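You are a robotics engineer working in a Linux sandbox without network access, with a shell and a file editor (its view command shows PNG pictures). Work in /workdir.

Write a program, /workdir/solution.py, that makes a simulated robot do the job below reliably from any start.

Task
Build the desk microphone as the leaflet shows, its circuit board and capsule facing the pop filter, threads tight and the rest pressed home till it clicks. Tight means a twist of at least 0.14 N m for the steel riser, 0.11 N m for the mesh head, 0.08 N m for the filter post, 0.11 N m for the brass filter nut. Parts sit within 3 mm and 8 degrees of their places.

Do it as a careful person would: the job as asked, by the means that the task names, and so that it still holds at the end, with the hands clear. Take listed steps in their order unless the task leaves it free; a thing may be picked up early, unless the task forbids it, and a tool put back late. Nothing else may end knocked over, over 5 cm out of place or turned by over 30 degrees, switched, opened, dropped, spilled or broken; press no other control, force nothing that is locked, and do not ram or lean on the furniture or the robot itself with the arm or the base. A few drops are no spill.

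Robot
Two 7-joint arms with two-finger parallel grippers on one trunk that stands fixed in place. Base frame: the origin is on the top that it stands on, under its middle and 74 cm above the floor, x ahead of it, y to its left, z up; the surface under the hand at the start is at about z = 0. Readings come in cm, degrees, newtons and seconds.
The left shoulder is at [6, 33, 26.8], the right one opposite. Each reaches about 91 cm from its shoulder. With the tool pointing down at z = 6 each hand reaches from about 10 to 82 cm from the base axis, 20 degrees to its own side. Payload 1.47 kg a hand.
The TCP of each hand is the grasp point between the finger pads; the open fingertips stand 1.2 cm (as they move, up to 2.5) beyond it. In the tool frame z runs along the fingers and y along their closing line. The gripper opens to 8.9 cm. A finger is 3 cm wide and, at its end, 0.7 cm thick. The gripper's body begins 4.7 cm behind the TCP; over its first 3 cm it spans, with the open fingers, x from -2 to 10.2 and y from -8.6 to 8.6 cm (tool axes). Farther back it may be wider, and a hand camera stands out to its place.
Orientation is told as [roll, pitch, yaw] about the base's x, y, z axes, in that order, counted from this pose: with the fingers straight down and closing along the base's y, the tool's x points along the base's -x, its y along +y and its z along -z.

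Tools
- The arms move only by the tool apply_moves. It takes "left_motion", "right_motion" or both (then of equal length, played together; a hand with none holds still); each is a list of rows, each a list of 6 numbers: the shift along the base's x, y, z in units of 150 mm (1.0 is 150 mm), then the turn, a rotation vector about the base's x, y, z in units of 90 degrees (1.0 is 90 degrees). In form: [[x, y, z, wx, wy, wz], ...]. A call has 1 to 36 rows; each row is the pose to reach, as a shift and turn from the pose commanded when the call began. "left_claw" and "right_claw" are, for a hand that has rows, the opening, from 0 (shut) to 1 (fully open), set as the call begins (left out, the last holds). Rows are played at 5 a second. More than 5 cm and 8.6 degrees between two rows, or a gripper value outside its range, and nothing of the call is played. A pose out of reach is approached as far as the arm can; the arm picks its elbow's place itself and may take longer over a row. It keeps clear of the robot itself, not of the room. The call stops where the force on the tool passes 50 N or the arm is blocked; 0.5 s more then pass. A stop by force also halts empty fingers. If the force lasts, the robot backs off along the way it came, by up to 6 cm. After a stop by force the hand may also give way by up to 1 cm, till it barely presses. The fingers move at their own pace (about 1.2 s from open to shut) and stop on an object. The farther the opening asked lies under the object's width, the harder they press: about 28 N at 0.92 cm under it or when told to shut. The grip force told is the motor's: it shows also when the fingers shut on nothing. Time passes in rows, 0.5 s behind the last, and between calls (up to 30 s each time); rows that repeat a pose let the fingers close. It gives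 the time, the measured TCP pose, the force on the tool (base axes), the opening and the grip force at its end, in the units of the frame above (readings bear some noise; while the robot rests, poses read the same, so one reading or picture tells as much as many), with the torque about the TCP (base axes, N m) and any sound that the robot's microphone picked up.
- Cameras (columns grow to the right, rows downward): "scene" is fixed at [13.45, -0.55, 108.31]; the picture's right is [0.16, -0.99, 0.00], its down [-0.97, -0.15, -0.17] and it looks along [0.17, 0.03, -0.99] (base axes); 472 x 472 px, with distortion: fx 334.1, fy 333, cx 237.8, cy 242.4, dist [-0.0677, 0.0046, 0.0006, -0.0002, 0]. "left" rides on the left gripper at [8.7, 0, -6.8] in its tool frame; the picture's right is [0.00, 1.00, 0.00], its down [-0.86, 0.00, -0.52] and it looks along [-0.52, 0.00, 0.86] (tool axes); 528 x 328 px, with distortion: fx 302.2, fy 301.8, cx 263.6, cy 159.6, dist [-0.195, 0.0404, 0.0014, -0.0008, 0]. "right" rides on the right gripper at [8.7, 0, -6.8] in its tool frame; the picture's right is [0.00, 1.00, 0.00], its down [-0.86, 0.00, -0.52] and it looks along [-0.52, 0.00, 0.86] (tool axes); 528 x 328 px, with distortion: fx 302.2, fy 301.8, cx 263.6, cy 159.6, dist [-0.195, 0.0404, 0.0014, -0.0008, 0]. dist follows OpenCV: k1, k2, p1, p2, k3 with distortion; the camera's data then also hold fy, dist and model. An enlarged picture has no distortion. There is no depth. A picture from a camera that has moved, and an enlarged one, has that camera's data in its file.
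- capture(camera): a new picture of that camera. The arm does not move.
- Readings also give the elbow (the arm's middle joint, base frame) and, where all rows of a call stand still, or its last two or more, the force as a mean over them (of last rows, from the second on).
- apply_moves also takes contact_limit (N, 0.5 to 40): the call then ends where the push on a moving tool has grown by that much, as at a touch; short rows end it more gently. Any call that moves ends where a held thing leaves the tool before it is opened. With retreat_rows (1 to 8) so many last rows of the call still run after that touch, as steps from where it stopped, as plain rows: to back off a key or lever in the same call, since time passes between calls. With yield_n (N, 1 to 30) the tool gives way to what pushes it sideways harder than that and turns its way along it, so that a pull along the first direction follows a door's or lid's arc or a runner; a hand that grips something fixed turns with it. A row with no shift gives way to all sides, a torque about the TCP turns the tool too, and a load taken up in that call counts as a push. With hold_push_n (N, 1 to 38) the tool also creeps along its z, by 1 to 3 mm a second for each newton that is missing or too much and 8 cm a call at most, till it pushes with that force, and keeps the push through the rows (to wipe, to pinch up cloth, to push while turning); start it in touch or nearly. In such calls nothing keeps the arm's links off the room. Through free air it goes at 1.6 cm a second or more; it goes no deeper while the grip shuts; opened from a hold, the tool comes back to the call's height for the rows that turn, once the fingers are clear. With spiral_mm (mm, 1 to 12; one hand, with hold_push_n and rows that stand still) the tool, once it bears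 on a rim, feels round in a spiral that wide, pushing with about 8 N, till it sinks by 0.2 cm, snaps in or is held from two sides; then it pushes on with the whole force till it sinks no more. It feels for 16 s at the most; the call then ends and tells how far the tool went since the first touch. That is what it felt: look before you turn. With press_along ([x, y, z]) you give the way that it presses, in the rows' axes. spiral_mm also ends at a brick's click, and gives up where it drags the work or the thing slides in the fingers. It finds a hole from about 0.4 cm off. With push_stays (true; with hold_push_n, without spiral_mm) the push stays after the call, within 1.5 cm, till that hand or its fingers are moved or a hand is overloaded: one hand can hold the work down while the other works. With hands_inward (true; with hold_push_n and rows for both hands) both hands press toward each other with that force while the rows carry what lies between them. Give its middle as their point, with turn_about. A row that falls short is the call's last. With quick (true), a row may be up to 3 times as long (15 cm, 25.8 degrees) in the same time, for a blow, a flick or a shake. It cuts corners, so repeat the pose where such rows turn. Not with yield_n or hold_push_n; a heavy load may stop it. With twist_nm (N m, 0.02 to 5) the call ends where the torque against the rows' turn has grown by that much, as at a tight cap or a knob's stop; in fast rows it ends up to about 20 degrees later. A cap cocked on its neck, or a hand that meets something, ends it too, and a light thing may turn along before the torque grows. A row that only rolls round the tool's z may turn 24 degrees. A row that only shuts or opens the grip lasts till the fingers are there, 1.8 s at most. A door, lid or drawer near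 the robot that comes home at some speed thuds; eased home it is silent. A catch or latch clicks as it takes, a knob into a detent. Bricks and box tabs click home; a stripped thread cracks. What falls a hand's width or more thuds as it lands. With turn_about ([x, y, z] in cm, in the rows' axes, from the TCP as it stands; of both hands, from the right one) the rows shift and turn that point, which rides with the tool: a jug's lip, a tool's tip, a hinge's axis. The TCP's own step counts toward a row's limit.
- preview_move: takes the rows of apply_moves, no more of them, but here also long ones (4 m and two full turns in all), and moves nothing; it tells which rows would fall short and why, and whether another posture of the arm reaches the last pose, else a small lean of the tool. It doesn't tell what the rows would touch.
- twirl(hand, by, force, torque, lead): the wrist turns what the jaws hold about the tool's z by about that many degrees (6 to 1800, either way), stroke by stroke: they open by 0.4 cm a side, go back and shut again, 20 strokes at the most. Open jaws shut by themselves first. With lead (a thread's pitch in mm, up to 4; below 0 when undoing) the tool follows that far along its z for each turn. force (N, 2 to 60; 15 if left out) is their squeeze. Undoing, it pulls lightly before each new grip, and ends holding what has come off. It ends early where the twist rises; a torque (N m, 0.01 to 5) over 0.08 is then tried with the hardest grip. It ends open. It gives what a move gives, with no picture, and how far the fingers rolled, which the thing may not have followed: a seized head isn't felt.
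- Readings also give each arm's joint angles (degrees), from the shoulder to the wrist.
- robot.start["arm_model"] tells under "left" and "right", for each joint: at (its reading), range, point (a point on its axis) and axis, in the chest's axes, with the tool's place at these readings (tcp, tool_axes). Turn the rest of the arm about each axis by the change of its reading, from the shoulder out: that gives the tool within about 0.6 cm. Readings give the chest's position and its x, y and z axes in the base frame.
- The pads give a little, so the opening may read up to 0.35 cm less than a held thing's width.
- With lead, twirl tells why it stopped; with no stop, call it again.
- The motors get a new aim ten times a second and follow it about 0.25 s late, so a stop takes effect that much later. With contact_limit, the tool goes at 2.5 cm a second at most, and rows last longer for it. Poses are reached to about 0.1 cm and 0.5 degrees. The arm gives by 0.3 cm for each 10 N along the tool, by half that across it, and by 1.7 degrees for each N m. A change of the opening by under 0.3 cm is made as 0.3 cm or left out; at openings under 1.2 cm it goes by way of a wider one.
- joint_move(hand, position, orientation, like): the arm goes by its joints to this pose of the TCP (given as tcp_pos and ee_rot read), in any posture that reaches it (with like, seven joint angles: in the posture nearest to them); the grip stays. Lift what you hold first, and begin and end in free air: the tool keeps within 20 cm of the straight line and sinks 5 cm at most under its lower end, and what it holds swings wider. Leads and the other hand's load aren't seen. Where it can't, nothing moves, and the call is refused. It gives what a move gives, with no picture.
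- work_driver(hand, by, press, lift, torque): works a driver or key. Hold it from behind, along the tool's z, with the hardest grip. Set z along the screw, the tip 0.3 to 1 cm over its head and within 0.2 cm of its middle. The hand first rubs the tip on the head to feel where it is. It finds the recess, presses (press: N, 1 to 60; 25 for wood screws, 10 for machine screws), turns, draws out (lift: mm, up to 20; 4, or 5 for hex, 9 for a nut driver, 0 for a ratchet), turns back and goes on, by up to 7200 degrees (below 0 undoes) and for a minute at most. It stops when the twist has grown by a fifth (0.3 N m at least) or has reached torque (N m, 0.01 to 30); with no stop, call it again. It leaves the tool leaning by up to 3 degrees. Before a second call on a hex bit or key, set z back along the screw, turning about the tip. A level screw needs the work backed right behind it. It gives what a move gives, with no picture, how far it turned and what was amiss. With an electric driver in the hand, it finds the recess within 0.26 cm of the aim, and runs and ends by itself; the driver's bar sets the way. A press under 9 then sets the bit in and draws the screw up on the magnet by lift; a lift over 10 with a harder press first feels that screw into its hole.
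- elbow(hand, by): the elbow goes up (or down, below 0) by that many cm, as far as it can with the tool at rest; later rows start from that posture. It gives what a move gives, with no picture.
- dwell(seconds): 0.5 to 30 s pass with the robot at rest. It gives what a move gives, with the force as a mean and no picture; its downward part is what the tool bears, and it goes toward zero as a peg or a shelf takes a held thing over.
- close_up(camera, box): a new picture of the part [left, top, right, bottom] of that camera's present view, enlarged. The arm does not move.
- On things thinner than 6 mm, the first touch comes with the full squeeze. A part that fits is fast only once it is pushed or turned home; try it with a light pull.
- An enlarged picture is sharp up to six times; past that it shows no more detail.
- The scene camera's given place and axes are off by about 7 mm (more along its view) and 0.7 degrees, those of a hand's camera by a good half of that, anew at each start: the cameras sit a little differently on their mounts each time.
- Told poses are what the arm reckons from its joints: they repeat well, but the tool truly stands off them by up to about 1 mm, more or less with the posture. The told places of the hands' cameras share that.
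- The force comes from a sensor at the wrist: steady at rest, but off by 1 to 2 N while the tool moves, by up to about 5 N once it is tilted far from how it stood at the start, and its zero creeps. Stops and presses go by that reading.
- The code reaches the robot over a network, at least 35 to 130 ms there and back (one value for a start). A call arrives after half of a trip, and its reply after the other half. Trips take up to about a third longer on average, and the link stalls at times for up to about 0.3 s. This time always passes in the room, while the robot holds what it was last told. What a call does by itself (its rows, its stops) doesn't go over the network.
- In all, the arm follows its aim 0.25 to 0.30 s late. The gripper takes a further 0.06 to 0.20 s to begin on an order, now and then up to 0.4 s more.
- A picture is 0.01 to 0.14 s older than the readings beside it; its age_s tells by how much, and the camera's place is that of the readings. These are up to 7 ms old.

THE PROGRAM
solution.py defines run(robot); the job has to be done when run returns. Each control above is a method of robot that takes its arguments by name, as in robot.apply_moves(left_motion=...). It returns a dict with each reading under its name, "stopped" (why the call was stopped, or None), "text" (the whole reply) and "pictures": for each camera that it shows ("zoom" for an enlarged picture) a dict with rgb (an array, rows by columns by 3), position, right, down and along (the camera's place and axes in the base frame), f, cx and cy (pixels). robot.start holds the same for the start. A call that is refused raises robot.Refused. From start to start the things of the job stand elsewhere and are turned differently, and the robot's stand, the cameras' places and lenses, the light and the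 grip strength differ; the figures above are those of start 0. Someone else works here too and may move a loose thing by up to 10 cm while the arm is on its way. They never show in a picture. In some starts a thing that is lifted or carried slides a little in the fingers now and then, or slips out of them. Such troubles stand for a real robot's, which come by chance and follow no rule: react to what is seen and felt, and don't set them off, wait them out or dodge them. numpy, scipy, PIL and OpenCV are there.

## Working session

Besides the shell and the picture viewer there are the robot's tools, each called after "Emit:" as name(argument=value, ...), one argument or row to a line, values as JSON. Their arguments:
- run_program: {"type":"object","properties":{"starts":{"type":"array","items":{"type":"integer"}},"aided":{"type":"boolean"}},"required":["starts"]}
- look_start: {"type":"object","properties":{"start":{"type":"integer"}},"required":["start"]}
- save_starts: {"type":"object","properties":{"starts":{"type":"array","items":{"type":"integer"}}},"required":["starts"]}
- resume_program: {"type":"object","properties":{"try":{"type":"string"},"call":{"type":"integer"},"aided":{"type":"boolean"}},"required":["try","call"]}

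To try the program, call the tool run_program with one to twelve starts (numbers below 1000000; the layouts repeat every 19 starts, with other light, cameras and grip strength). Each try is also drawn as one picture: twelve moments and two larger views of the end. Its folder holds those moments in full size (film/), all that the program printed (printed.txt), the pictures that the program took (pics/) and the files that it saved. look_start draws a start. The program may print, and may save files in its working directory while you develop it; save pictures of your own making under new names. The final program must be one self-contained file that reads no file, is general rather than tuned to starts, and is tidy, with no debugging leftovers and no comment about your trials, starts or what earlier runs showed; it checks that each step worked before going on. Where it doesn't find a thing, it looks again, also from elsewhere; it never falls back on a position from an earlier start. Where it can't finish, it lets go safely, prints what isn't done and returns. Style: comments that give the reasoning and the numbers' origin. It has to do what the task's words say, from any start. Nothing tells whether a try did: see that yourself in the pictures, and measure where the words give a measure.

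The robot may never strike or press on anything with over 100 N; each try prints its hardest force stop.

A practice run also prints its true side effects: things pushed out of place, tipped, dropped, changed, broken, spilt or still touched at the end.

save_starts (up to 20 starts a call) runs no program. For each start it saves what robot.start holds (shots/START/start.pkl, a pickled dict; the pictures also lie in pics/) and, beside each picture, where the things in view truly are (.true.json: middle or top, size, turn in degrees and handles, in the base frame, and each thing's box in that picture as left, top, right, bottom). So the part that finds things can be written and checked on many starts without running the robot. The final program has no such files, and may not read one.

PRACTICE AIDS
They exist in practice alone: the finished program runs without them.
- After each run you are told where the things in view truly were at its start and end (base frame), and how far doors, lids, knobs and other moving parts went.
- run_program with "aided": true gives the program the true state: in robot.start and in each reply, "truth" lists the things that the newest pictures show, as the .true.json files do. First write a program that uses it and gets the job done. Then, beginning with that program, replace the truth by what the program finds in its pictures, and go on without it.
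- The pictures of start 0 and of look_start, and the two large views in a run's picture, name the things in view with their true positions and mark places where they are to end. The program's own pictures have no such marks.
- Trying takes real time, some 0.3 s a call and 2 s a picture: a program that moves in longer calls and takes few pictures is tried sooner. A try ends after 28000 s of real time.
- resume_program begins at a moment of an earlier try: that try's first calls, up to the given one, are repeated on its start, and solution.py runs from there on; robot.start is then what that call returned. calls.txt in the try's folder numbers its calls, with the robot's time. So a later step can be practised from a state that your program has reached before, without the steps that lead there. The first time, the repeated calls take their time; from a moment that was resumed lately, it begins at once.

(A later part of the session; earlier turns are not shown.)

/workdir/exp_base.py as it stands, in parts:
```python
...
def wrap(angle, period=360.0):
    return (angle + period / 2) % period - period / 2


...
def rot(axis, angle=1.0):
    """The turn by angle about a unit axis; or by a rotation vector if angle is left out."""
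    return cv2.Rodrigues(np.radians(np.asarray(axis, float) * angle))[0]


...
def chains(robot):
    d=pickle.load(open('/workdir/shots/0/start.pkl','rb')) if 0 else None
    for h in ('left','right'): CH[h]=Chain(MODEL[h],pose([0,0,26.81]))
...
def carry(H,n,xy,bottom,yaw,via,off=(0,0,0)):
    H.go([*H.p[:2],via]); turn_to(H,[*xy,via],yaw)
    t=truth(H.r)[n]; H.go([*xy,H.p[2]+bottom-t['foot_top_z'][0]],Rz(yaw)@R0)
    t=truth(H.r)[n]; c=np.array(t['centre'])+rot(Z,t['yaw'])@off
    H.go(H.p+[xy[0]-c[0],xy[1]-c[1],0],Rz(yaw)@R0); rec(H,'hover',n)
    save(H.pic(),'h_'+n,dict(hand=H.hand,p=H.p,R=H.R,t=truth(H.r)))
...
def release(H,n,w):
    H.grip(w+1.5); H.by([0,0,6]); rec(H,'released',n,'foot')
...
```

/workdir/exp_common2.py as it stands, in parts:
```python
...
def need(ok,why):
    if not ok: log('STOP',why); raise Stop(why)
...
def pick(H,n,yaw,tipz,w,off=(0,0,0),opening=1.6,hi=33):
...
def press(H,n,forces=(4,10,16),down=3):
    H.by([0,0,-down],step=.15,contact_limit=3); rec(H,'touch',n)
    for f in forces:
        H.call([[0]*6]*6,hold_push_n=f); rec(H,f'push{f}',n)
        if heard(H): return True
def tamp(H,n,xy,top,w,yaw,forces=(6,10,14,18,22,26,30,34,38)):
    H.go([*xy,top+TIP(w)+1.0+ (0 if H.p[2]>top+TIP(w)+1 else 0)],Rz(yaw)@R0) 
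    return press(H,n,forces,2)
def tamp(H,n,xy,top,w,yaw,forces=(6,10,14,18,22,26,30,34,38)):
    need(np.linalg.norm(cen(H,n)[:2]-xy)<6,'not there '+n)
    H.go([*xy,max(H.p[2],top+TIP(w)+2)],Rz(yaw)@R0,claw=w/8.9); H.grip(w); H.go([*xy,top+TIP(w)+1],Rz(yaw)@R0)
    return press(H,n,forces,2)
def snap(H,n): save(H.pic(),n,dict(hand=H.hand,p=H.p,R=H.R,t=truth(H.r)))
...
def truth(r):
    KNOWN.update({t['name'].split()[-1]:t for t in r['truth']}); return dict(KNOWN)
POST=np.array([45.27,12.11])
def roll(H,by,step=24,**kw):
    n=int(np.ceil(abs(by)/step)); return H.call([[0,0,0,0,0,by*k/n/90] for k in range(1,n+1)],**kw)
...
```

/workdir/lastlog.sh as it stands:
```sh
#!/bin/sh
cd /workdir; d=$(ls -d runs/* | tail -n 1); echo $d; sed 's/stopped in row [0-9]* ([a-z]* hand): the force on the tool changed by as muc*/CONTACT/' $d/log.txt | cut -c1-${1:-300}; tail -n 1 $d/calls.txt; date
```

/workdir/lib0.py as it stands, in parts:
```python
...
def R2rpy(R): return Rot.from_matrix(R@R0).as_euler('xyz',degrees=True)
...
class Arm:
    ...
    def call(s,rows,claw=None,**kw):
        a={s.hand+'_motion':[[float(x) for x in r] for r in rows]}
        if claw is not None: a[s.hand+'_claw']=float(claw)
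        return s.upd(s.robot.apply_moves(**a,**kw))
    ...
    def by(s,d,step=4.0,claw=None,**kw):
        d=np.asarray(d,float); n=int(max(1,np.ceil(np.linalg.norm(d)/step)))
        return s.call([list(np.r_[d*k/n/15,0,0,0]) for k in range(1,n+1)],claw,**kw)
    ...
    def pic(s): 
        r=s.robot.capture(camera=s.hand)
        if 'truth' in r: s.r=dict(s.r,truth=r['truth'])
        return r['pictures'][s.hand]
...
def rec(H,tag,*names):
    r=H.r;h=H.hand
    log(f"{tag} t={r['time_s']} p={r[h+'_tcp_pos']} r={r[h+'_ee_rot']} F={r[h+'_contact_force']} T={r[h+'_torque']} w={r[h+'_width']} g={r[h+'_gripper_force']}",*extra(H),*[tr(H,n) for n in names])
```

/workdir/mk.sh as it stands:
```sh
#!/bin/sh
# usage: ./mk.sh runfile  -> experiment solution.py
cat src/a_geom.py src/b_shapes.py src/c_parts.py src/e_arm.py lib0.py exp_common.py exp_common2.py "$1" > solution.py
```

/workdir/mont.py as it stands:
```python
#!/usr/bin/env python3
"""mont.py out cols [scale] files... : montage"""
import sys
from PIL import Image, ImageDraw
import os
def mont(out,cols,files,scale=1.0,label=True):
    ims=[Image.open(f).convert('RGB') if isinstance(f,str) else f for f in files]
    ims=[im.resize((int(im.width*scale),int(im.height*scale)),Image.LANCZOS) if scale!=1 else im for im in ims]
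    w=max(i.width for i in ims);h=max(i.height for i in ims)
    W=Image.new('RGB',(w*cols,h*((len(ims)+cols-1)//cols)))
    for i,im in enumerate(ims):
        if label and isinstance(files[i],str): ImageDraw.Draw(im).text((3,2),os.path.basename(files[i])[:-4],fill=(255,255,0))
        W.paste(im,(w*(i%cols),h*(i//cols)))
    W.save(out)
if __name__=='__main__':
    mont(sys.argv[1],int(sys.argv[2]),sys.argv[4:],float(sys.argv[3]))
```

View /workdir/start0/pics/000_scene.png

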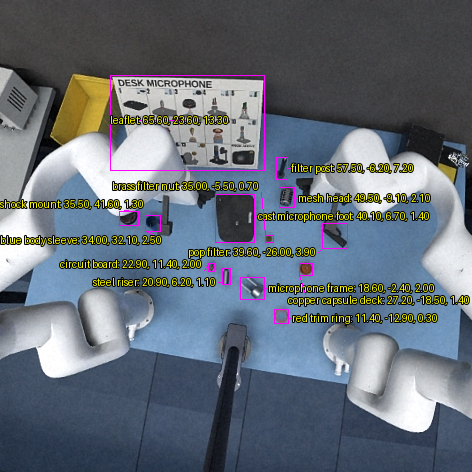

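```bash
cd /workdir && ls runs; ./lastlog.sh 260; ls runs/025_start0 runs/004_start0 | head -120
```

```text
002_start0
003_start0
004_start0
005_start0
006_start0
007_start0
008_start0
009_start0
010_start0
011_start0
012_start0
013_start0
014_start0
015_start0
016_start0
017_start0
018_start0
019_start0
020_start0
021_start0
022_start0
023_start0
024_start0
025_start0
runs/025_start0
now t=90.7 p=[45.25, 12.05, 21.11] r=[0.1, 0.1, 139.3] F=[0.1, -0.1, -0.3] T=[0.02, 0.01, 0.01] w=2.8 g=0.0 ([45.3, 12.1, 8.8], -81.0, 0, [1.6, 16.0])
grip t=101.1 p=[40.06, -25.22, 6.26] r=[0.1, -0.1, 58.2] F=[0.0, 0.0, -0.1] T=[0.0, -0.02, 0.01] w=0.56 g=26.5 ([39.6, -26.0, 3.9], 148.0, 0, [0.0, 7.8])
hover t=111.8 p=[45.99, 7.24, 22.83] r=[-0.1, 0.2, -82.2] F=[0.3, -0.2, 0.0] T=[0.02, 0.01, 0.0] w=0.56 g=27.3 ([45.9, 8.2, 20.4], 8.0, 0, [16.5, 24.4])
touch t=116.9 p=[46.01, 7.29, 20.07] r=[0.1, 0.1, -82.0] F=[0.0, -0.2, 0.8] T=[0.04, 0.0, 0.01] w=0.56 g=27.0 CONTACT ([45.9, 8.2, 17.7], 8.0, 0, [13.8, 21.6])
released t=119.1 p=[45.98, 7.24, 26.03] r=[0.1, 0.1, -82.0] F=[-0.1, -0.1, -0.1] T=[0.03, -0.01, 0.0] w=2.08 g=0.1 ([46.0, 7.7, 17.1], 8.0, 11, [12.3, 21.8]) ([40.1, 6.7, 1.4], 8.0, 0, [0.0, 2.7])
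free t=120.7 p=[45.95, 7.2, 30.02] r=[0.1, 0.1, -82.0] F=[-0.1, 0.1, 0.0] T=[0.0, -0.02, 0.01] w=2.08 g=0.1 ([46.0, 7.7, 17.1], 8.0, 11, [12.3, 21.8])
grip t=130.6 p=[35.03, -5.48, 3.04] r=[0.0, 0.1, -30.2] F=[0.0, 0.1, 0.1] T=[-0.01, 0.0, 0.02] w=2.08 g=28.2 ([35.0, -5.5, 0.7], -67.0, 0, [0.0, 1.4])
hover t=137.2 p=[45.25, 12.12, 19.49] r=[0.1, 0.1, -49.2] F=[0.0, -0.1, -0.1] T=[0.03, -0.01, 0.02] w=2.0 g=28.5 ([45.2, 12.1, 17.1], -77.0, 0, [16.4, 17.8])
touch t=139.8 p=[45.29, 12.09, 18.45] r=[0.1, 0.1, -49.3] F=[-0.2, -0.2, 0.4] T=[0.01, -0.03, -0.05] w=1.96 g=28.0 CONTACT ([45.3, 12.1, 16.1], -74.0, 0, [15.4, 16.8])
push3 t=141.6 p=[45.3, 12.09, 18.45] r=[0.1, 0.1, -49.2] F=[-1.3, -1.3, 3.4] T=[0.0, 0.01, -0.12] w=1.96 g=27.6 ([45.3, 12.1, 16.1], -74.0, 0, [15.4, 16.8])
f t=141.6 p=[45.3, 12.09, 18.45] r=[0.1, 0.1, -49.2] F=[-1.3, -1.3, 3.4] T=[0.0, 0.01, -0.12] w=1.96 g=27.6 ([46.0, 7.7, 17.1], 8.0, 10, [12.3, 21.8])
stroke t=143.8 p=[45.28, 12.09, 18.43] r=[0.0, 0.0, -114.8] F=[-0.6, -0.7, 2.6] T=[0.05, 0.0, 0.03] w=1.96 g=27.2 ([45.3, 12.1, 16.1], -139.0, 0, [15.4, 16.8]) ([46.0, 7.7, 17.1], 8.0, 10, [12.3, 21.8])
stroke t=151.3 p=[45.32, 12.2, 18.13] r=[0.2, 0.0, -114.9] F=[-3.6, -3.9, 3.9] T=[-0.09, 0.11, 0.02] w=2.08 g=27.7 ([45.3, 12.1, 16.1], 155.0, 0, [15.4, 16.8]) ([46.0, 7.7, 17.1], 8.0, 10, [12.3, 21.8])
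stroke t=159.7 p=[45.31, 12.18, 17.69] r=[0.3, -0.1, -115.1] F=[-1.5, -1.4, 4.0] T=[-0.01, 0.03, 0.03] w=1.92 g=27.4 ([45.3, 12.1, 16.1], 88.0, 0, [15.4, 16.8]) ([43.4, 8.1, 17.1], -27.0, 10, [12.3, 21.8])
stroke t=166.0 p=[45.29, 12.15, 17.63] r=[0.2, -0.2, -115.3] F=[-1.1, -1.9, 3.8] T=[0.02, 0.07, 0.03] w=2.08 g=28.1 ([45.3, 12.1, 16.0], 22.0, 0, [15.3, 16.7]) ([42.7, 8.6, 17.2], -41.0, 11, [12.5, 21.9])
stroke t=172.7 p=[45.23, 12.06, 17.47] r=[0.3, -0.3, -115.1] F=[-1.1, -3.7, 2.5] T=[0.05, -0.02, 0.03] w=1.92 g=27.8 ([45.3, 12.1, 16.0], -46.0, 0, [15.3, 16.7]) ([41.3, 14.1, 17.1], -115.0, 9, [12.5, 21.8])
stroke t=177.8 p=[45.12, 12.52, 17.41] r=[1.1, 0.4, -57.4] F=[-0.9, 3.2, 0.0] T=[0.35, -0.25, -0.01] w=2.16 g=27.0 stopped in row 3 (right hand): the torque grew by the amount asked; th ([45.3, 12.1, 16.0], -82.0, 0, [15.3, 16.7]) ([41.0, 10.5, 17.0], -73.0, 1
creep t=178.8 p=[45.07, 12.49, 17.4] r=[0.7, 0.2, -61.4] F=[-2.4, 2.9, 2.2] T=[0.21, -0.1, 0.01] w=1.92 g=28.2 ([45.3, 12.1, 16.0], -85.0, 0, [15.3, 16.7]) ([41.4, 9.9, 17.0], -62.0, 11, [12.2, 21.8]) ([45.3, 12.1, 8.8], -80.0, 0, [1.6, 16.0]) ([40.1, 6.7, 1.4
creep t=180.0 p=[45.09, 12.5, 17.4] r=[0.9, 0.3, -65.5] F=[-1.3, 2.4, 3.3] T=[0.15, 0.0, 0.04] w=1.92 g=27.8 ([45.3, 12.1, 16.0], -89.0, 0, [15.3, 16.7]) ([41.2, 10.1, 17.0], -66.0, 11, [12.2, 21.8]) ([45.3, 12.1, 8.8], -80.0, 0, [1.6, 16.0]) ([40.1, 6.7, 1.4]
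creep t=181.0 p=[45.12, 12.51, 17.4] r=[0.9, 0.3, -69.4] F=[-0.6, 4.5, 2.8] T=[0.2, 0.0, 0.04] w=1.92 g=27.6 ([45.3, 12.1, 16.0], -93.0, 0, [15.3, 16.7]) ([41.1, 10.4, 17.0], -70.0, 11, [12.2, 21.8]) ([45.3, 12.1, 8.8], -80.0, 0, [1.6, 16.0]) ([40.1, 6.7, 1.4]
creep t=182.0 p=[45.15, 12.52, 17.4] r=[1.0, 0.3, -73.4] F=[-0.4, 4.2, 2.6] T=[0.17, -0.02, 0.04] w=1.92 g=27.7 ([45.3, 12.1, 16.0], -97.0, 0, [15.3, 16.7]) ([41.0, 10.7, 17.0], -74.0, 11, [12.2, 21.8]) ([45.3, 12.1, 8.8], -80.0, 0, [1.6, 16.0]) ([40.1, 6.7, 1
creep t=183.0 p=[45.17, 12.52, 17.4] r=[1.0, 0.5, -77.4] F=[1.4, 5.8, 2.0] T=[0.08, -0.06, 0.04] w=1.92 g=28.1 ([45.3, 12.1, 16.0], -101.0, 0, [15.3, 16.7]) ([40.9, 11.0, 17.0], -78.0, 11, [12.2, 21.8]) ([45.3, 12.1, 8.8], -80.0, 0, [1.6, 16.0]) ([40.1, 6.7, 1
creep t=184.0 p=[45.2, 12.55, 17.39] r=[0.8, 0.4, -81.5] F=[0.3, 4.5, 3.4] T=[0.17, -0.17, 0.04] w=1.92 g=27.5 ([45.3, 12.1, 16.0], -105.0, 0, [15.3, 16.7]) ([40.8, 11.3, 17.0], -82.0, 11, [12.2, 21.8]) ([45.3, 12.1, 8.8], -80.0, 0, [1.6, 16.0]) ([40.1, 6.7, 1
creep t=185.1 p=[45.23, 12.55, 17.39] r=[0.8, 0.4, -85.7] F=[1.0, 5.5, 2.0] T=[0.2, -0.19, 0.04] w=1.92 g=27.8 ([45.3, 12.1, 16.0], -109.0, 0, [15.3, 16.7]) ([40.8, 11.7, 17.0], -86.0, 11, [12.2, 21.8]) ([45.3, 12.1, 8.8], -80.0, 0, [1.6, 16.0]) ([40.1, 6.7, 1
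released t=188.1 p=[45.35, 12.17, 23.17] r=[0.8, 0.2, -85.7] F=[-0.3, -0.7, 0.1] T=[0.12, -0.06, 0.01] w=2.96 g=0.0 ([45.3, 12.1, 16.0], -109.0, 0, [15.3, 16.7]) ([40.1, 6.7, 1.4], 8.0, 0, [0.0, 2.7])
end t=188.1 p=[45.35, 12.17, 23.17] r=[0.8, 0.2, -85.7] F=[-0.3, -0.7, 0.1] T=[0.12, -0.06, 0.01] w=2.96 g=0.0 ([40.8, 11.7, 17.1], -86.0, 11, [12.3, 21.8])
112 188.2 s capture
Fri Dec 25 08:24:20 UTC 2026
runs/004_start0:
calls.txt
film
film.png
p_board_0.pkl
p_board_0.png
p_board_1.pkl
p_board_1.png
p_board_2.pkl
p_board_2.png
p_board_3.pkl
p_board_3.png
p_capsule_0.pkl
p_capsule_0.png
p_capsule_1.pkl
p_capsule_1.png
p_capsule_2.pkl
p_capsule_2.png
p_capsule_3.pkl
p_capsule_3.png
p_deck_0.pkl
p_deck_0.png
p_deck_1.pkl
p_deck_1.png
p_deck_2.pkl
p_deck_2.png
p_filter_0.pkl
p_filter_0.png
p_filter_1.pkl
p_filter_1.png
p_filter_2.pkl
p_filter_2.png
p_filter_3.pkl
p_filter_3.png
p_foot_0.pkl
p_foot_0.png
p_foot_1.pkl
p_foot_1.png
p_foot_2.pkl
p_foot_2.png
p_foot_3.pkl
p_foot_3.png
p_frame_0.pkl
p_frame_0.png
p_frame_1.pkl
p_frame_1.png
p_frame_2.pkl
p_frame_2.png
p_frame_3.pkl
p_frame_3.png
p_head_0.pkl
p_head_0.png
p_head_1.pkl
p_head_1.png
p_head_2.pkl
p_head_2.png
p_head_3.pkl
p_head_3.png
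p_mount_0.pkl
p_mount_0.png
p_mount_1.pkl
p_mount_1.png
p_mount_2.pkl
p_mount_2.png
p_mount_3.pkl
p_mount_3.png
p_nut_0.pkl
p_nut_0.png
p_nut_1.pkl
p_nut_1.png
p_nut_2.pkl
p_nut_2.png
p_nut_3.pkl
p_nut_3.png
p_post_0.pkl
p_post_0.png
p_post_1.pkl
p_post_1.png
p_post_2.pkl
p_post_2.png
p_ring_0.pkl
p_ring_0.png
p_ring_1.pkl
p_ring_1.png
p_riser_0.pkl
p_riser_0.png
p_riser_1.pkl
p_riser_1.png
p_riser_2.pkl
p_riser_2.png
p_riser_3.pkl
p_riser_3.png
p_sleeve_0.pkl
p_sleeve_0.png
p_sleeve_1.pkl
p_sleeve_1.png
p_sleeve_2.pkl
p_sleeve_2.png
p_sleeve_3.pkl
p_sleeve_3.png
pics
printed.txt
solution.py

runs/025_start0:
calls.txt
film
film.png
h_end.pkl
h_end.png
h_filter.pkl
h_filter.png
h_filter2.pkl
h_filter2.png
h_nut.pkl
h_nut.png
log.txt
pics
printed.txt
solution.py
```

```bash
cd /workdir && python3 mont.py /tmp/m.png 4 0.6 runs/004_start0/p_{foot,riser,mount,frame,board,sleeve,deck,capsule,ring,head,post,filter,nut}_1.png runs/025_start0/h_{filter,filter2,nut}.png; ls runs/002_start0 runs/003_start0 pics | head -50
```

```text
pics:
all_scene.png
leaf.png
m.png
m2.png
m3.png

runs/002_start0:
calls.txt
film
film.png
pics
printed.txt
solution.py

runs/003_start0:
calls.txt
film
film.png
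pics
printed.txt
solution.py
```

View /tmp/m.png

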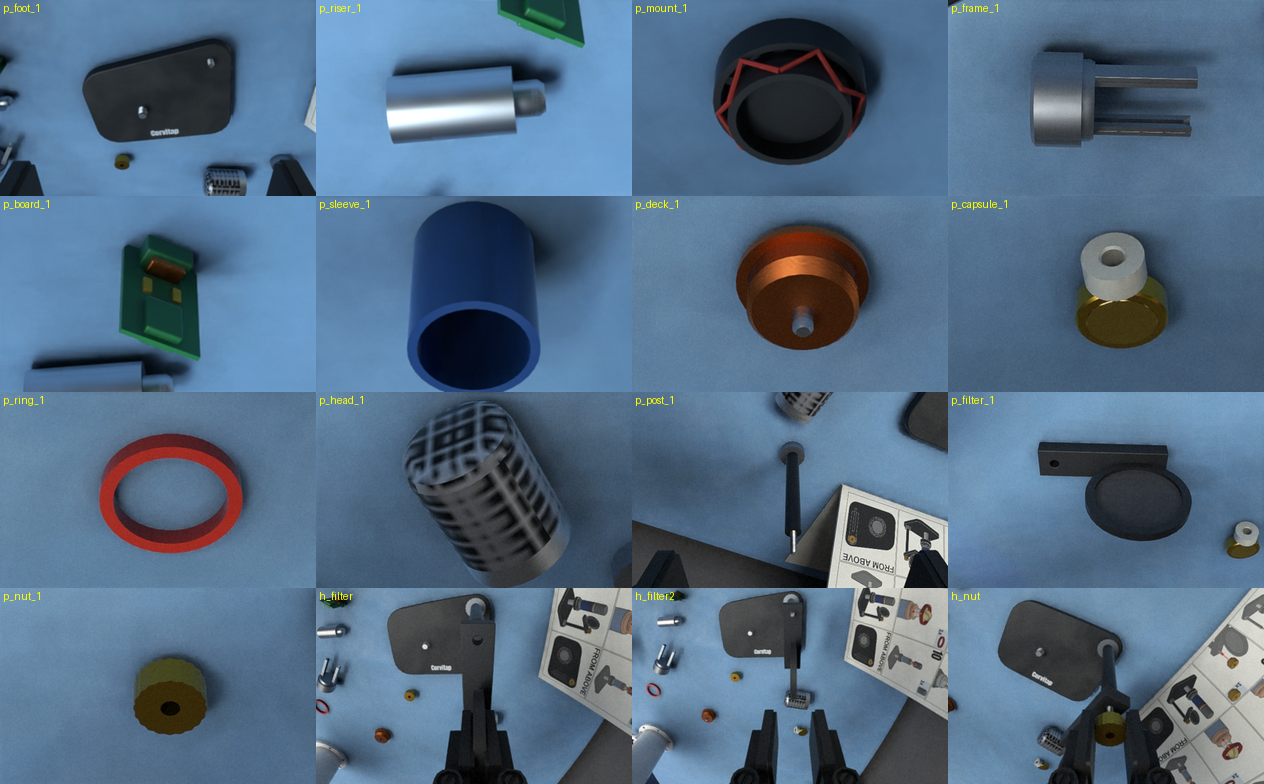

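View /workdir/pics/leaf.png

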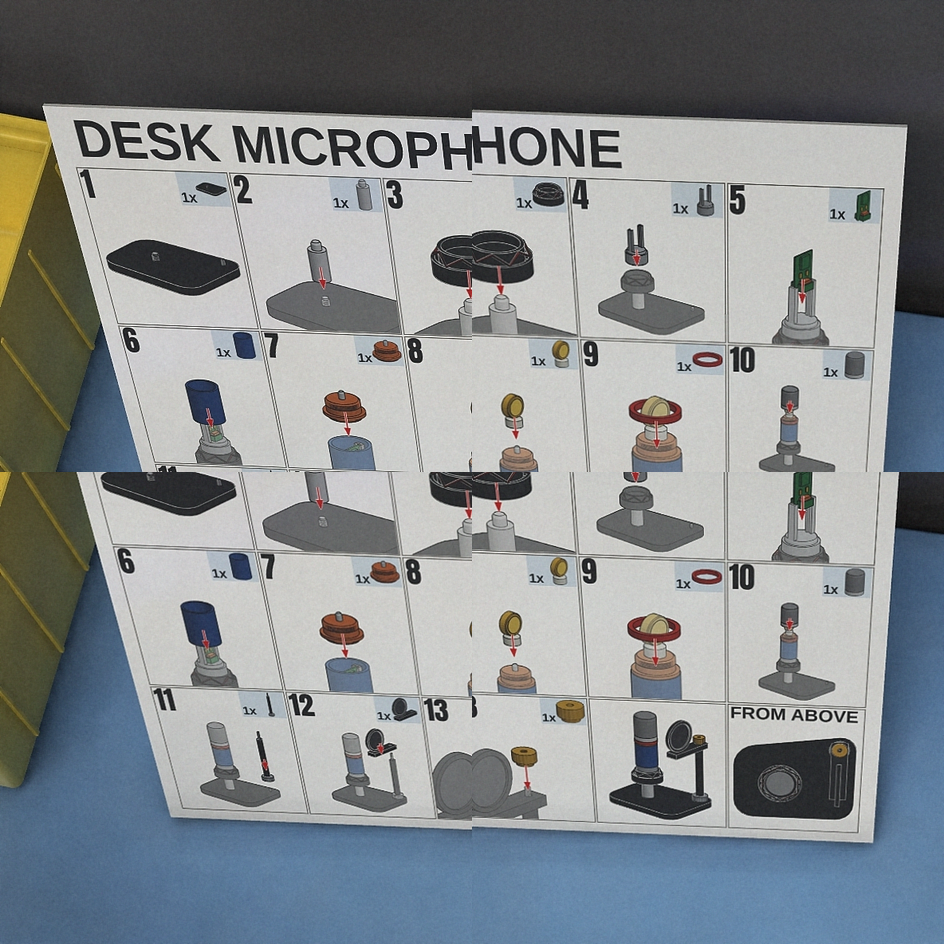

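```bash
cd /workdir && cat > r.py <<'EOF'
def run(robot):
    chains(robot); L=Arm(robot,'left'); A=Arm(robot,'right')
    try:
        A.by([0,0,2]); A.pic(); rec(A,'now','post'); need(abs(truth(A.r)['post']['centre'][2]-8.8)<.1,'diverged')
        pick(A,'filter',lambda y:y-90,3.9,0.6,off=(0,-0.9,0))
        d=rot(Z,8)@[0,-4.83,0]
        carry(A,'filter',POST+d[:2],16.5,-82,26,off=(0,-0.9,0)); need(A.r['right_width']>.3,'lost')
        ok=press(A,'filter',(),4); need(truth(A.r)['filter']['foot_top_z'][0]<14.2,'missed')
        release(A,'filter',.6); A.by([0,0,4]); snap(A,'h_filter2'); rec(A,'free','filter')
        tamp(A,'filter',POST,15.0,1.0,-82,forces=(5,10,16,22,28))
        A.by([0,0,10]); A.pic(); rec(A,'tamped','filter')
        pick(A,'nut',-30,0.55,2.08); carry(A,'nut',POST,16.5,-82+35,26); need(A.r['right_width']>1,'lost'); press(A,'nut',(3,),2); rec(A,'f','filter')
        z=A.p[2]; lead=0.08
        for k in range(50):
            dz=-lead*70/360
            A.call([[0]*6]+[[0,0,dz*j/5/15,0,0,-70*j/5/90] for j in range(1,6)],claw=0,twist_nm=.05); rec(A,f's{k}','nut','filter')
            if A.r['stopped']: break
            zb=truth(A.r)['nut']['centre'][2]-.7
            p=np.array([*POST,zb+.6+2.49])-A.p; back=wrap(-82+35-R2rpy(A.R)[2])
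            A.call([[0]*6]+[[*(p*j/4/15),0,0,back*j/4/90] for j in range(1,5)],claw=2.9/8.9)
        for k in range(7):
            roll(A,-3,3); rec(A,'creep','nut','filter','post','foot')
        release(A,'nut',1.5); snap(A,'h_end'); rec(A,'end','filter')
    except Stop: pass
EOF
./mk.sh r.py
```

```text
(no output)
```

Emit:
resume_program(
  try="024_start0",
  call=47,
  aided=true,
)

```text
start 0: the program ran to its end; ended at 309 s after 118 calls; force stops 0; side effects: none; picture: runs/026_start0/film.png
truly, at the start (base frame, cm): cast microphone foot middle [40.1, 6.7, 1.4], turned 8.0 degrees; circuit board middle [22.9, 11.4, 2.0], turned -117.0 degrees; blue body sleeve middle [34.0, 32.1, 2.5], turned -63.0 degrees; red trim ring middle [11.4, -12.9, 0.3], turned 95.0 degrees; pop filter middle [39.6, -26.0, 3.9], turned 148.0 degrees; steel riser middle [20.9, 6.2, 1.1], turned 6.0 degrees; shock mount middle [35.5, 41.6, 1.3], turned 99.0 degrees; microphone frame middle [18.6, -2.4, 2.0], turned 58.0 degrees; copper capsule deck middle [27.2, -18.5, 1.4], turned -92.0 degrees; gold capsule middle [52.7, -20.6, 0.7], turned -24.0 degrees; mesh head middle [49.5, -9.1, 2.1], turned 176.0 degrees; filter post middle [57.5, -6.2, 7.2], turned -81.0 degrees; brass filter nut middle [35.0, -5.5, 0.7], turned -67.0 degrees; leaflet middle [65.6, 23.6, 13.3], turned -84.0 degrees; solder station heat knob middle [63.0, -49.1, 2.8], turned to 0.0 degrees (shut 0.0, open 270.0)
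truly, at the end (base frame, cm): cast microphone foot middle [40.1, 6.7, 1.4], turned 8.0 degrees; circuit board middle [22.9, 11.4, 2.0], turned -117.0 degrees; blue body sleeve middle [34.0, 32.1, 2.5], turned -63.0 degrees; red trim ring middle [11.4, -12.9, 0.3], turned 95.0 degrees; pop filter middle [45.2, 8.2, 17.7], turned -2.0 degrees; steel riser middle [20.9, 6.2, 1.1], turned 6.0 degrees; shock mount middle [35.5, 41.6, 1.3], turned 99.0 degrees; microphone frame middle [18.6, -2.4, 2.0], turned 58.0 degrees; copper capsule deck middle [27.2, -18.5, 1.4], turned -92.0 degrees; gold capsule middle [52.7, -20.6, 0.7], turned -24.0 degrees; mesh head middle [49.5, -9.1, 2.1], turned 176.0 degrees; filter post middle [45.3, 12.1, 8.8], turned -81.0 degrees; brass filter nut middle [45.3, 12.1, 15.6], turned -96.0 degrees; leaflet middle [65.6, 23.6, 13.3], turned -84.0 degrees
truly, parts that move: solder station heat knob turns from 0 (shut) to 270 (open) degrees: 0 at the start, 0 to 0 on the way, 0 at the end
```

```bash
cd /workdir && ./lastlog.sh 250
```

```text
runs/026_start0
now t=90.7 p=[45.26, 12.05, 21.13] r=[0.1, 0.1, 139.3] F=[-0.1, 0.2, -0.3] T=[-0.03, -0.03, 0.01] w=2.8 g=0.0 ([45.3, 12.1, 8.8], -81.0, 0, [1.6, 16.0])
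grip t=100.7 p=[40.09, -25.16, 6.42] r=[-0.2, -0.2, 58.0] F=[0.2, 0.1, 0.3] T=[0.01, -0.03, 0.01] w=0.56 g=26.5 ([39.6, -26.0, 3.9], 148.0, 0, [0.0, 7.8])
hover t=111.2 p=[45.96, 7.12, 23.02] r=[-0.1, 0.1, -82.4] F=[-0.3, 0.2, -0.6] T=[-0.02, -0.05, 0.0] w=0.56 g=27.4 ([45.8, 8.1, 20.5], 8.0, 0, [16.6, 24.4])
touch t=116.3 p=[46.02, 7.2, 20.23] r=[-0.1, 0.1, -82.4] F=[-0.5, -0.3, 0.5] T=[0.04, -0.05, 0.02] w=0.56 g=27.0 CONTACT ([45.9, 8.2, 17.7], 8.0, 0, [13.8, 21.6])
released t=118.5 p=[45.93, 7.1, 26.21] r=[-0.1, 0.1, -82.4] F=[-0.3, 0.0, -0.3] T=[0.0, -0.04, 0.01] w=2.08 g=0.0 ([45.9, 7.7, 17.1], 7.0, 11, [12.3, 21.8]) ([40.1, 6.7, 1.4], 8.0, 0, [0.0, 2.7])
free t=119.3 p=[46.01, 7.15, 30.19] r=[-0.1, 0.1, -82.4] F=[-0.2, -0.1, -0.3] T=[0.03, -0.04, 0.01] w=2.08 g=0.2 ([45.9, 7.7, 17.1], 7.0, 11, [12.3, 21.8])
touch t=125.1 p=[45.31, 12.13, 17.43] r=[0.0, -0.1, -81.9] F=[-0.2, 0.1, 0.9] T=[0.01, 0.02, 0.02] w=1.0 g=0.4 CONTACT ([45.8, 8.1, 17.7], 7.0, 0, [13.8, 21.6])
push5 t=126.9 p=[45.33, 12.14, 17.43] r=[0.1, -0.1, -81.9] F=[-1.4, -1.7, 5.2] T=[-0.02, 0.06, 0.03] w=1.0 g=0.2 ([45.8, 8.1, 17.7], 7.0, 0, [13.8, 21.6])
push10 t=128.7 p=[45.36, 12.18, 17.42] r=[0.2, -0.1, -81.9] F=[-1.7, -3.0, 10.6] T=[-0.1, 0.13, 0.02] w=1.04 g=1.1 ([45.8, 8.2, 17.7], 7.0, 0, [13.8, 21.6])
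push16 t=130.6 p=[45.37, 12.18, 17.41] r=[0.2, -0.1, -81.9] F=[-3.8, -5.7, 16.6] T=[-0.19, 0.22, 0.01] w=1.04 g=0.7 ([45.8, 8.2, 17.7], 7.0, 0, [13.8, 21.6])
push22 t=132.4 p=[45.38, 12.19, 17.41] r=[0.3, 0.0, -81.9] F=[-5.1, -6.4, 21.9] T=[-0.25, 0.29, -0.01] w=1.04 g=1.3 ([45.8, 8.2, 17.7], 7.0, 0, [13.8, 21.6])
push28 t=134.2 p=[45.4, 12.21, 17.4] r=[0.3, 0.0, -81.9] F=[-7.2, -9.1, 27.8] T=[-0.32, 0.37, -0.01] w=1.08 g=2.6 ([45.9, 8.2, 17.7], 7.0, 0, [13.8, 21.6])
tamped t=135.4 p=[45.28, 12.14, 25.42] r=[0.1, -0.2, -81.9] F=[-0.3, 0.0, -0.6] T=[0.01, -0.04, 0.02] w=1.0 g=0.1 ([45.8, 7.7, 17.1], 6.0, 11, [12.3, 21.8])
grip t=144.7 p=[34.97, -5.46, 3.03] r=[0.0, 0.0, -29.9] F=[-0.1, 0.0, 0.2] T=[0.03, -0.02, 0.01] w=2.08 g=27.9 ([35.0, -5.5, 0.7], -67.0, 0, [0.0, 1.4])
hover t=150.4 p=[45.27, 12.08, 19.54] r=[-0.3, 0.2, -47.5] F=[-0.2, -0.1, -0.5] T=[0.03, -0.04, 0.02] w=2.08 g=27.8 ([45.3, 12.1, 17.2], -84.0, 0, [16.5, 17.9])
touch t=153.1 p=[45.27, 12.15, 18.44] r=[-0.2, 0.2, -47.4] F=[0.2, -0.1, 0.1] T=[0.03, 0.0, 0.02] w=2.08 g=27.5 CONTACT ([45.3, 12.1, 16.1], -84.0, 0, [15.4, 16.8])
push3 t=154.9 p=[45.28, 12.16, 18.43] r=[-0.3, 0.2, -47.5] F=[-0.8, -1.2, 3.1] T=[-0.04, 0.04, 0.01] w=2.08 g=28.1 ([45.3, 12.1, 16.1], -84.0, 0, [15.4, 16.8])
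f t=154.9 p=[45.28, 12.16, 18.43] r=[-0.3, 0.2, -47.5] F=[-0.8, -1.2, 3.1] T=[-0.04, 0.04, 0.01] w=2.08 g=28.1 ([45.7, 7.7, 17.1], 6.0, 10, [12.3, 21.8])
s0 t=157.1 p=[45.3, 12.16, 18.42] r=[0.0, 0.2, -117.2] F=[-1.6, -1.9, 3.1] T=[0.0, 0.02, 0.03] w=2.08 g=28.5 ([45.3, 12.1, 16.1], -153.0, 0, [15.4, 16.8]) ([45.7, 7.7, 17.1], 6.0, 10, [12.3, 21.8])
s1 t=162.2 p=[45.25, 12.09, 18.32] r=[0.0, 0.1, -117.3] F=[0.4, -0.3, -0.2] T=[0.08, 0.01, 0.01] w=1.96 g=28.0 ([45.3, 12.1, 16.1], 133.0, 0, [15.4, 16.8]) ([45.7, 7.7, 17.1], 6.0, 10, [12.3, 21.8])
s2 t=167.0 p=[45.28, 12.12, 18.47] r=[0.0, 0.4, -117.0] F=[2.3, 1.4, -0.1] T=[0.08, 0.0, 0.03] w=2.08 g=28.0 ([45.3, 12.1, 16.0], 62.0, 0, [15.3, 16.8]) ([45.6, 7.7, 17.1], 5.0, 11, [12.3, 21.8])
s3 t=172.0 p=[45.25, 12.11, 18.32] r=[0.1, 0.2, -116.8] F=[0.1, -0.3, -0.4] T=[0.07, -0.01, 0.0] w=1.92 g=27.8 ([45.3, 12.1, 16.0], -5.0, 0, [15.3, 16.7]) ([45.6, 7.7, 17.1], 5.0, 11, [12.3, 21.8])
s4 t=176.6 p=[45.27, 12.1, 18.43] r=[-0.1, 0.2, -117.0] F=[-0.3, -0.4, -0.6] T=[0.06, -0.01, 0.0] w=2.08 g=27.7 ([45.3, 12.1, 16.0], -75.0, 0, [15.3, 16.7]) ([45.6, 7.7, 17.1], 5.0, 11, [12.3, 21.8])
s5 t=180.6 p=[45.28, 12.13, 18.31] r=[0.1, 0.1, -117.0] F=[0.0, -0.5, -0.2] T=[0.08, -0.03, 0.02] w=1.92 g=28.0 ([45.3, 12.1, 16.0], -139.0, 0, [15.3, 16.7]) ([45.5, 7.7, 17.1], 4.0, 11, [12.3, 21.8])
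s6 t=184.6 p=[45.25, 12.1, 18.36] r=[-0.2, 0.1, -117.0] F=[-0.3, -0.6, -0.6] T=[0.08, -0.03, 0.0] w=2.08 g=27.9 ([45.3, 12.1, 16.0], 150.0, 0, [15.3, 16.7]) ([45.5, 7.7, 17.1], 4.0, 11, [12.3, 21.8])
s7 t=189.1 p=[45.29, 12.11, 18.42] r=[-0.1, 0.2, -117.0] F=[0.1, -0.2, -0.3] T=[0.1, -0.04, 0.01] w=1.92 g=27.7 ([45.3, 12.1, 16.0], 85.0, 0, [15.3, 16.7]) ([45.5, 7.6, 17.1], 4.0, 11, [12.3, 21.8])
s8 t=193.5 p=[45.27, 12.12, 18.36] r=[0.0, 0.1, -116.9] F=[-0.2, -0.7, -0.3] T=[0.1, -0.05, 0.02] w=2.08 g=27.5 ([45.3, 12.1, 16.0], 15.0, 0, [15.3, 16.7]) ([45.5, 7.7, 17.1], 4.0, 11, [12.3, 21.8])
s9 t=197.7 p=[45.27, 12.12, 18.34] r=[-0.2, 0.3, -117.0] F=[0.2, -0.6, -0.3] T=[0.1, 0.0, 0.02] w=1.96 g=27.9 ([45.3, 12.1, 15.9], -51.0, 0, [15.2, 16.6]) ([45.5, 7.7, 17.1], 4.0, 11, [12.3, 21.8])
s10 t=202.2 p=[45.28, 12.09, 18.3] r=[-0.2, 0.3, -117.2] F=[0.0, -0.5, -0.3] T=[0.07, 0.0, 0.04] w=2.08 g=28.4 ([45.3, 12.1, 15.9], -122.0, 0, [15.2, 16.6]) ([45.5, 7.7, 17.1], 4.0, 11, [12.3, 21.8])
s11 t=206.8 p=[45.28, 12.13, 18.24] r=[-0.2, 0.3, -117.1] F=[0.3, -0.3, -0.1] T=[0.09, 0.01, 0.02] w=1.96 g=28.2 ([45.3, 12.1, 15.9], 174.0, 0, [15.2, 16.6]) ([45.4, 7.6, 17.1], 3.0, 11, [12.3, 21.8])
s12 t=211.5 p=[45.25, 12.09, 18.33] r=[0.0, 0.4, -117.0] F=[2.7, 1.3, -0.3] T=[0.11, -0.04, 0.03] w=2.08 g=27.8 ([45.3, 12.1, 15.9], 104.0, 0, [15.2, 16.6]) ([45.4, 7.6, 17.1], 3.0, 10, [12.3, 21.8])
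s13 t=216.1 p=[45.27, 12.13, 18.28] r=[0.0, 0.3, -116.8] F=[0.2, -0.4, 0.2] T=[0.09, 0.01, 0.02] w=1.96 g=27.5 ([45.3, 12.1, 15.9], 39.0, 0, [15.2, 16.6]) ([45.5, 7.7, 17.1], 2.0, 10, [12.4, 21.8])
s14 t=220.9 p=[45.27, 12.1, 18.23] r=[0.1, 0.2, -117.1] F=[-0.1, -0.5, 0.0] T=[0.06, -0.04, 0.03] w=2.08 g=27.6 ([45.3, 12.1, 15.9], -31.0, 0, [15.2, 16.6]) ([45.0, 7.7, 17.1], -5.0, 10, [12.5, 21.8])
s15 t=225.4 p=[45.29, 12.1, 18.23] r=[-0.2, 0.3, -117.1] F=[0.1, -0.5, -0.1] T=[0.09, -0.02, 0.0] w=1.96 g=28.1 ([45.3, 12.1, 15.9], -96.0, 0, [15.2, 16.6]) ([44.9, 7.8, 17.2], -7.0, 9, [12.6, 21.8])
s16 t=229.6 p=[45.26, 12.1, 18.32] r=[0.0, 0.4, -117.1] F=[2.3, 0.9, -0.1] T=[0.09, -0.04, 0.0] w=2.08 g=27.6 ([45.3, 12.1, 15.8], -166.0, 0, [15.1, 16.5]) ([44.7, 7.8, 17.2], -9.0, 9, [12.6, 21.8])
s17 t=234.6 p=[45.28, 12.13, 18.2] r=[0.0, 0.4, -116.6] F=[1.9, 0.7, -0.3] T=[0.15, -0.05, 0.0] w=1.96 g=28.1 ([45.3, 12.1, 15.8], 130.0, 0, [15.1, 16.5]) ([44.6, 7.8, 17.2], -10.0, 8, [12.7, 21.8])
s18 t=239.7 p=[45.25, 12.1, 18.12] r=[0.1, 0.4, -117.3] F=[2.5, 1.4, -0.3] T=[0.09, -0.04, 0.02] w=2.08 g=28.0 ([45.3, 12.1, 15.8], 59.0, 0, [15.1, 16.5]) ([44.6, 7.9, 17.3], -11.0, 7, [12.8, 21.8])
s19 t=244.5 p=[45.29, 12.12, 18.18] r=[-0.1, 0.4, -116.6] F=[0.8, -0.1, -0.1] T=[0.1, 0.02, 0.0] w=1.96 g=27.8 ([45.3, 12.1, 15.8], -6.0, 0, [15.1, 16.5]) ([44.6, 7.9, 17.3], -11.0, 7, [12.9, 21.7])
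s20 t=248.9 p=[45.26, 12.11, 18.14] r=[0.0, 0.2, -117.5] F=[0.6, -0.4, 0.0] T=[0.08, 0.01, 0.01] w=2.08 g=27.5 ([45.3, 12.1, 15.8], -76.0, 0, [15.1, 16.5]) ([44.6, 7.9, 17.3], -11.0, 6, [12.9, 21.7])
s21 t=254.2 p=[45.27, 12.13, 18.22] r=[0.0, 0.3, -117.0] F=[1.8, 1.6, 0.0] T=[0.16, -0.07, 0.03] w=1.96 g=27.9 ([45.3, 12.1, 15.8], -141.0, 0, [15.1, 16.5]) ([44.7, 8.0, 17.4], -10.0, 6, [13.0, 21.7])
s22 t=258.8 p=[45.25, 12.06, 18.13] r=[0.0, 0.3, -116.6] F=[-0.2, -0.2, 0.2] T=[0.07, -0.04, 0.02] w=2.08 g=27.8 ([45.3, 12.1, 15.7], 149.0, 0, [15.0, 16.4]) ([44.7, 8.0, 17.4], -9.0, 5, [13.1, 21.7])
s23 t=263.3 p=[45.29, 12.14, 18.12] r=[-0.2, 0.2, -117.2] F=[-0.2, -0.6, -0.1] T=[0.08, -0.04, 0.0] w=1.96 g=27.8 ([45.3, 12.1, 15.7], 84.0, 0, [15.0, 16.4]) ([44.8, 8.0, 17.4], -9.0, 4, [13.2, 21.7])
s24 t=267.9 p=[45.26, 12.12, 18.09] r=[0.0, 0.5, -117.2] F=[2.8, 1.9, -0.3] T=[0.1, -0.04, 0.03] w=2.08 g=27.9 ([45.3, 12.1, 15.7], 14.0, 0, [15.0, 16.4]) ([44.7, 8.0, 17.5], -9.0, 4, [13.2, 21.7])
s25 t=272.5 p=[45.25, 12.07, 18.04] r=[-0.1, 0.3, -116.8] F=[0.3, -0.4, 0.2] T=[0.09, -0.02, 0.0] w=1.96 g=28.2 ([45.3, 12.1, 15.7], -51.0, 0, [15.0, 16.4]) ([44.9, 8.1, 17.5], -7.0, 3, [13.3, 21.7])
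s26 t=277.2 p=[45.26, 12.11, 18.04] r=[0.1, 0.2, -117.2] F=[0.2, -0.2, -0.2] T=[0.06, 0.01, 0.0] w=2.08 g=27.9 ([45.3, 12.1, 15.7], -121.0, 0, [15.0, 16.4]) ([44.8, 8.1, 17.5], -8.0, 3, [13.4, 21.7])
s27 t=281.6 p=[45.26, 12.05, 18.12] r=[-0.3, 0.3, -116.7] F=[-0.2, -0.5, 0.7] T=[0.07, 0.0, 0.01] w=1.96 g=28.1 ([45.3, 12.1, 15.7], 174.0, 0, [15.0, 16.4]) ([45.0, 8.1, 17.6], -6.0, 2, [13.5, 21.6])
s28 t=286.2 p=[45.29, 12.16, 18.04] r=[-0.1, 0.2, -116.9] F=[-0.1, -0.3, 0.1] T=[0.07, -0.03, 0.0] w=2.08 g=27.8 ([45.3, 12.1, 15.7], 104.0, 0, [15.0, 16.4]) ([45.0, 8.1, 17.6], -6.0, 2, [13.6, 21.6])
s29 t=290.9 p=[45.28, 12.09, 18.09] r=[-0.1, 0.3, -117.1] F=[-0.1, -0.2, 0.8] T=[0.1, -0.07, 0.0] w=1.96 g=28.0 ([45.3, 12.1, 15.6], 39.0, 0, [14.9, 16.3]) ([45.1, 8.2, 17.6], -5.0, 1, [13.7, 21.6])
s30 t=295.7 p=[45.28, 12.13, 17.9] r=[0.1, 0.2, -117.0] F=[0.1, -0.4, 0.3] T=[0.05, -0.05, 0.02] w=2.08 g=27.9 ([45.3, 12.1, 15.6], -31.0, 0, [14.9, 16.3]) ([45.1, 8.2, 17.7], -4.0, 0, [13.8, 21.6])
s31 t=300.2 p=[45.27, 12.13, 18.04] r=[-0.1, 0.2, -97.1] F=[0.2, -0.4, 0.1] T=[0.07, -0.01, -0.01] w=1.96 g=27.9 stopped in row 6 (right hand): the torque grew by the amount asked; th ([45.3, 12.1, 15.6], -76.0, 0, [14.9, 16.3]) ([45.2, 8.2, 17.7], -
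creep t=301.1 p=[45.27, 12.13, 18.04] r=[-0.1, 0.1, -99.8] F=[-0.4, -0.4, 0.3] T=[0.08, -0.06, 0.05] w=1.96 g=27.6 ([45.3, 12.1, 15.6], -79.0, 0, [14.9, 16.3]) ([45.2, 8.2, 17.7], -2.0, 0, [13.8, 21.6]) ([45.3, 12.1, 8.8], -81.0, 0, [1.6, 16.0]) ([40
creep t=301.9 p=[45.27, 12.14, 18.04] r=[-0.1, 0.1, -102.9] F=[-0.1, -0.5, -0.2] T=[0.03, -0.08, 0.06] w=1.96 g=28.2 ([45.3, 12.1, 15.6], -82.0, 0, [14.9, 16.3]) ([45.2, 8.2, 17.7], -2.0, 0, [13.8, 21.6]) ([45.3, 12.1, 8.8], -81.0, 0, [1.6, 16.0]) ([
creep t=302.7 p=[45.27, 12.14, 18.04] r=[-0.1, 0.1, -105.7] F=[0.0, -0.6, 0.1] T=[0.08, -0.04, 0.06] w=1.96 g=27.7 ([45.3, 12.1, 15.6], -84.0, 0, [14.9, 16.3]) ([45.2, 8.2, 17.7], -2.0, 0, [13.8, 21.6]) ([45.3, 12.1, 8.8], -81.0, 0, [1.6, 16.0]) ([40
creep t=303.5 p=[45.27, 12.14, 18.04] r=[-0.1, 0.1, -108.9] F=[0.0, -0.5, 0.5] T=[0.07, 0.0, 0.08] w=1.96 g=27.8 ([45.3, 12.1, 15.6], -88.0, 0, [14.9, 16.3]) ([45.2, 8.2, 17.7], -2.0, 0, [13.8, 21.6]) ([45.3, 12.1, 8.8], -81.0, 0, [1.6, 16.0]) ([40.1
creep t=304.3 p=[45.3, 12.13, 18.05] r=[-0.1, 0.1, -111.7] F=[-0.1, -0.3, 0.0] T=[0.06, -0.09, 0.08] w=1.96 g=28.2 ([45.3, 12.1, 15.6], -90.0, 0, [14.9, 16.3]) ([45.2, 8.2, 17.7], -2.0, 0, [13.8, 21.6]) ([45.3, 12.1, 8.8], -81.0, 0, [1.6, 16.0]) ([40
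creep t=305.2 p=[45.3, 12.13, 18.05] r=[-0.1, 0.1, -114.9] F=[-0.1, -0.5, 0.3] T=[0.05, 0.0, 0.09] w=1.96 g=27.6 ([45.3, 12.1, 15.6], -93.0, 0, [14.9, 16.3]) ([45.2, 8.2, 17.7], -2.0, 0, [13.8, 21.6]) ([45.3, 12.1, 8.8], -81.0, 0, [1.6, 16.0]) ([40.1
creep t=306.0 p=[45.3, 12.13, 18.05] r=[-0.1, 0.1, -117.6] F=[0.0, -0.2, 0.2] T=[0.05, -0.04, 0.12] w=1.96 g=27.8 ([45.3, 12.1, 15.6], -96.0, 0, [14.9, 16.3]) ([45.2, 8.2, 17.7], -2.0, 0, [13.8, 21.6]) ([45.3, 12.1, 8.8], -81.0, 0, [1.6, 16.0]) ([40.
released t=308.6 p=[45.26, 12.16, 24.05] r=[-0.1, 0.2, -118.0] F=[-0.1, -0.2, 0.2] T=[0.05, -0.04, 0.02] w=2.96 g=0.1 ([45.3, 12.1, 15.6], -96.0, 0, [14.9, 16.3]) ([40.1, 6.7, 1.4], 8.0, 0, [0.0, 2.7])
end t=308.6 p=[45.26, 12.16, 24.05] r=[-0.1, 0.2, -118.0] F=[-0.1, -0.2, 0.2] T=[0.05, -0.04, 0.02] w=2.96 g=0.1 ([45.2, 8.2, 17.7], -2.0, 0, [13.8, 21.6])
165 308.6 s capture
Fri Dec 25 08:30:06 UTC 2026
```

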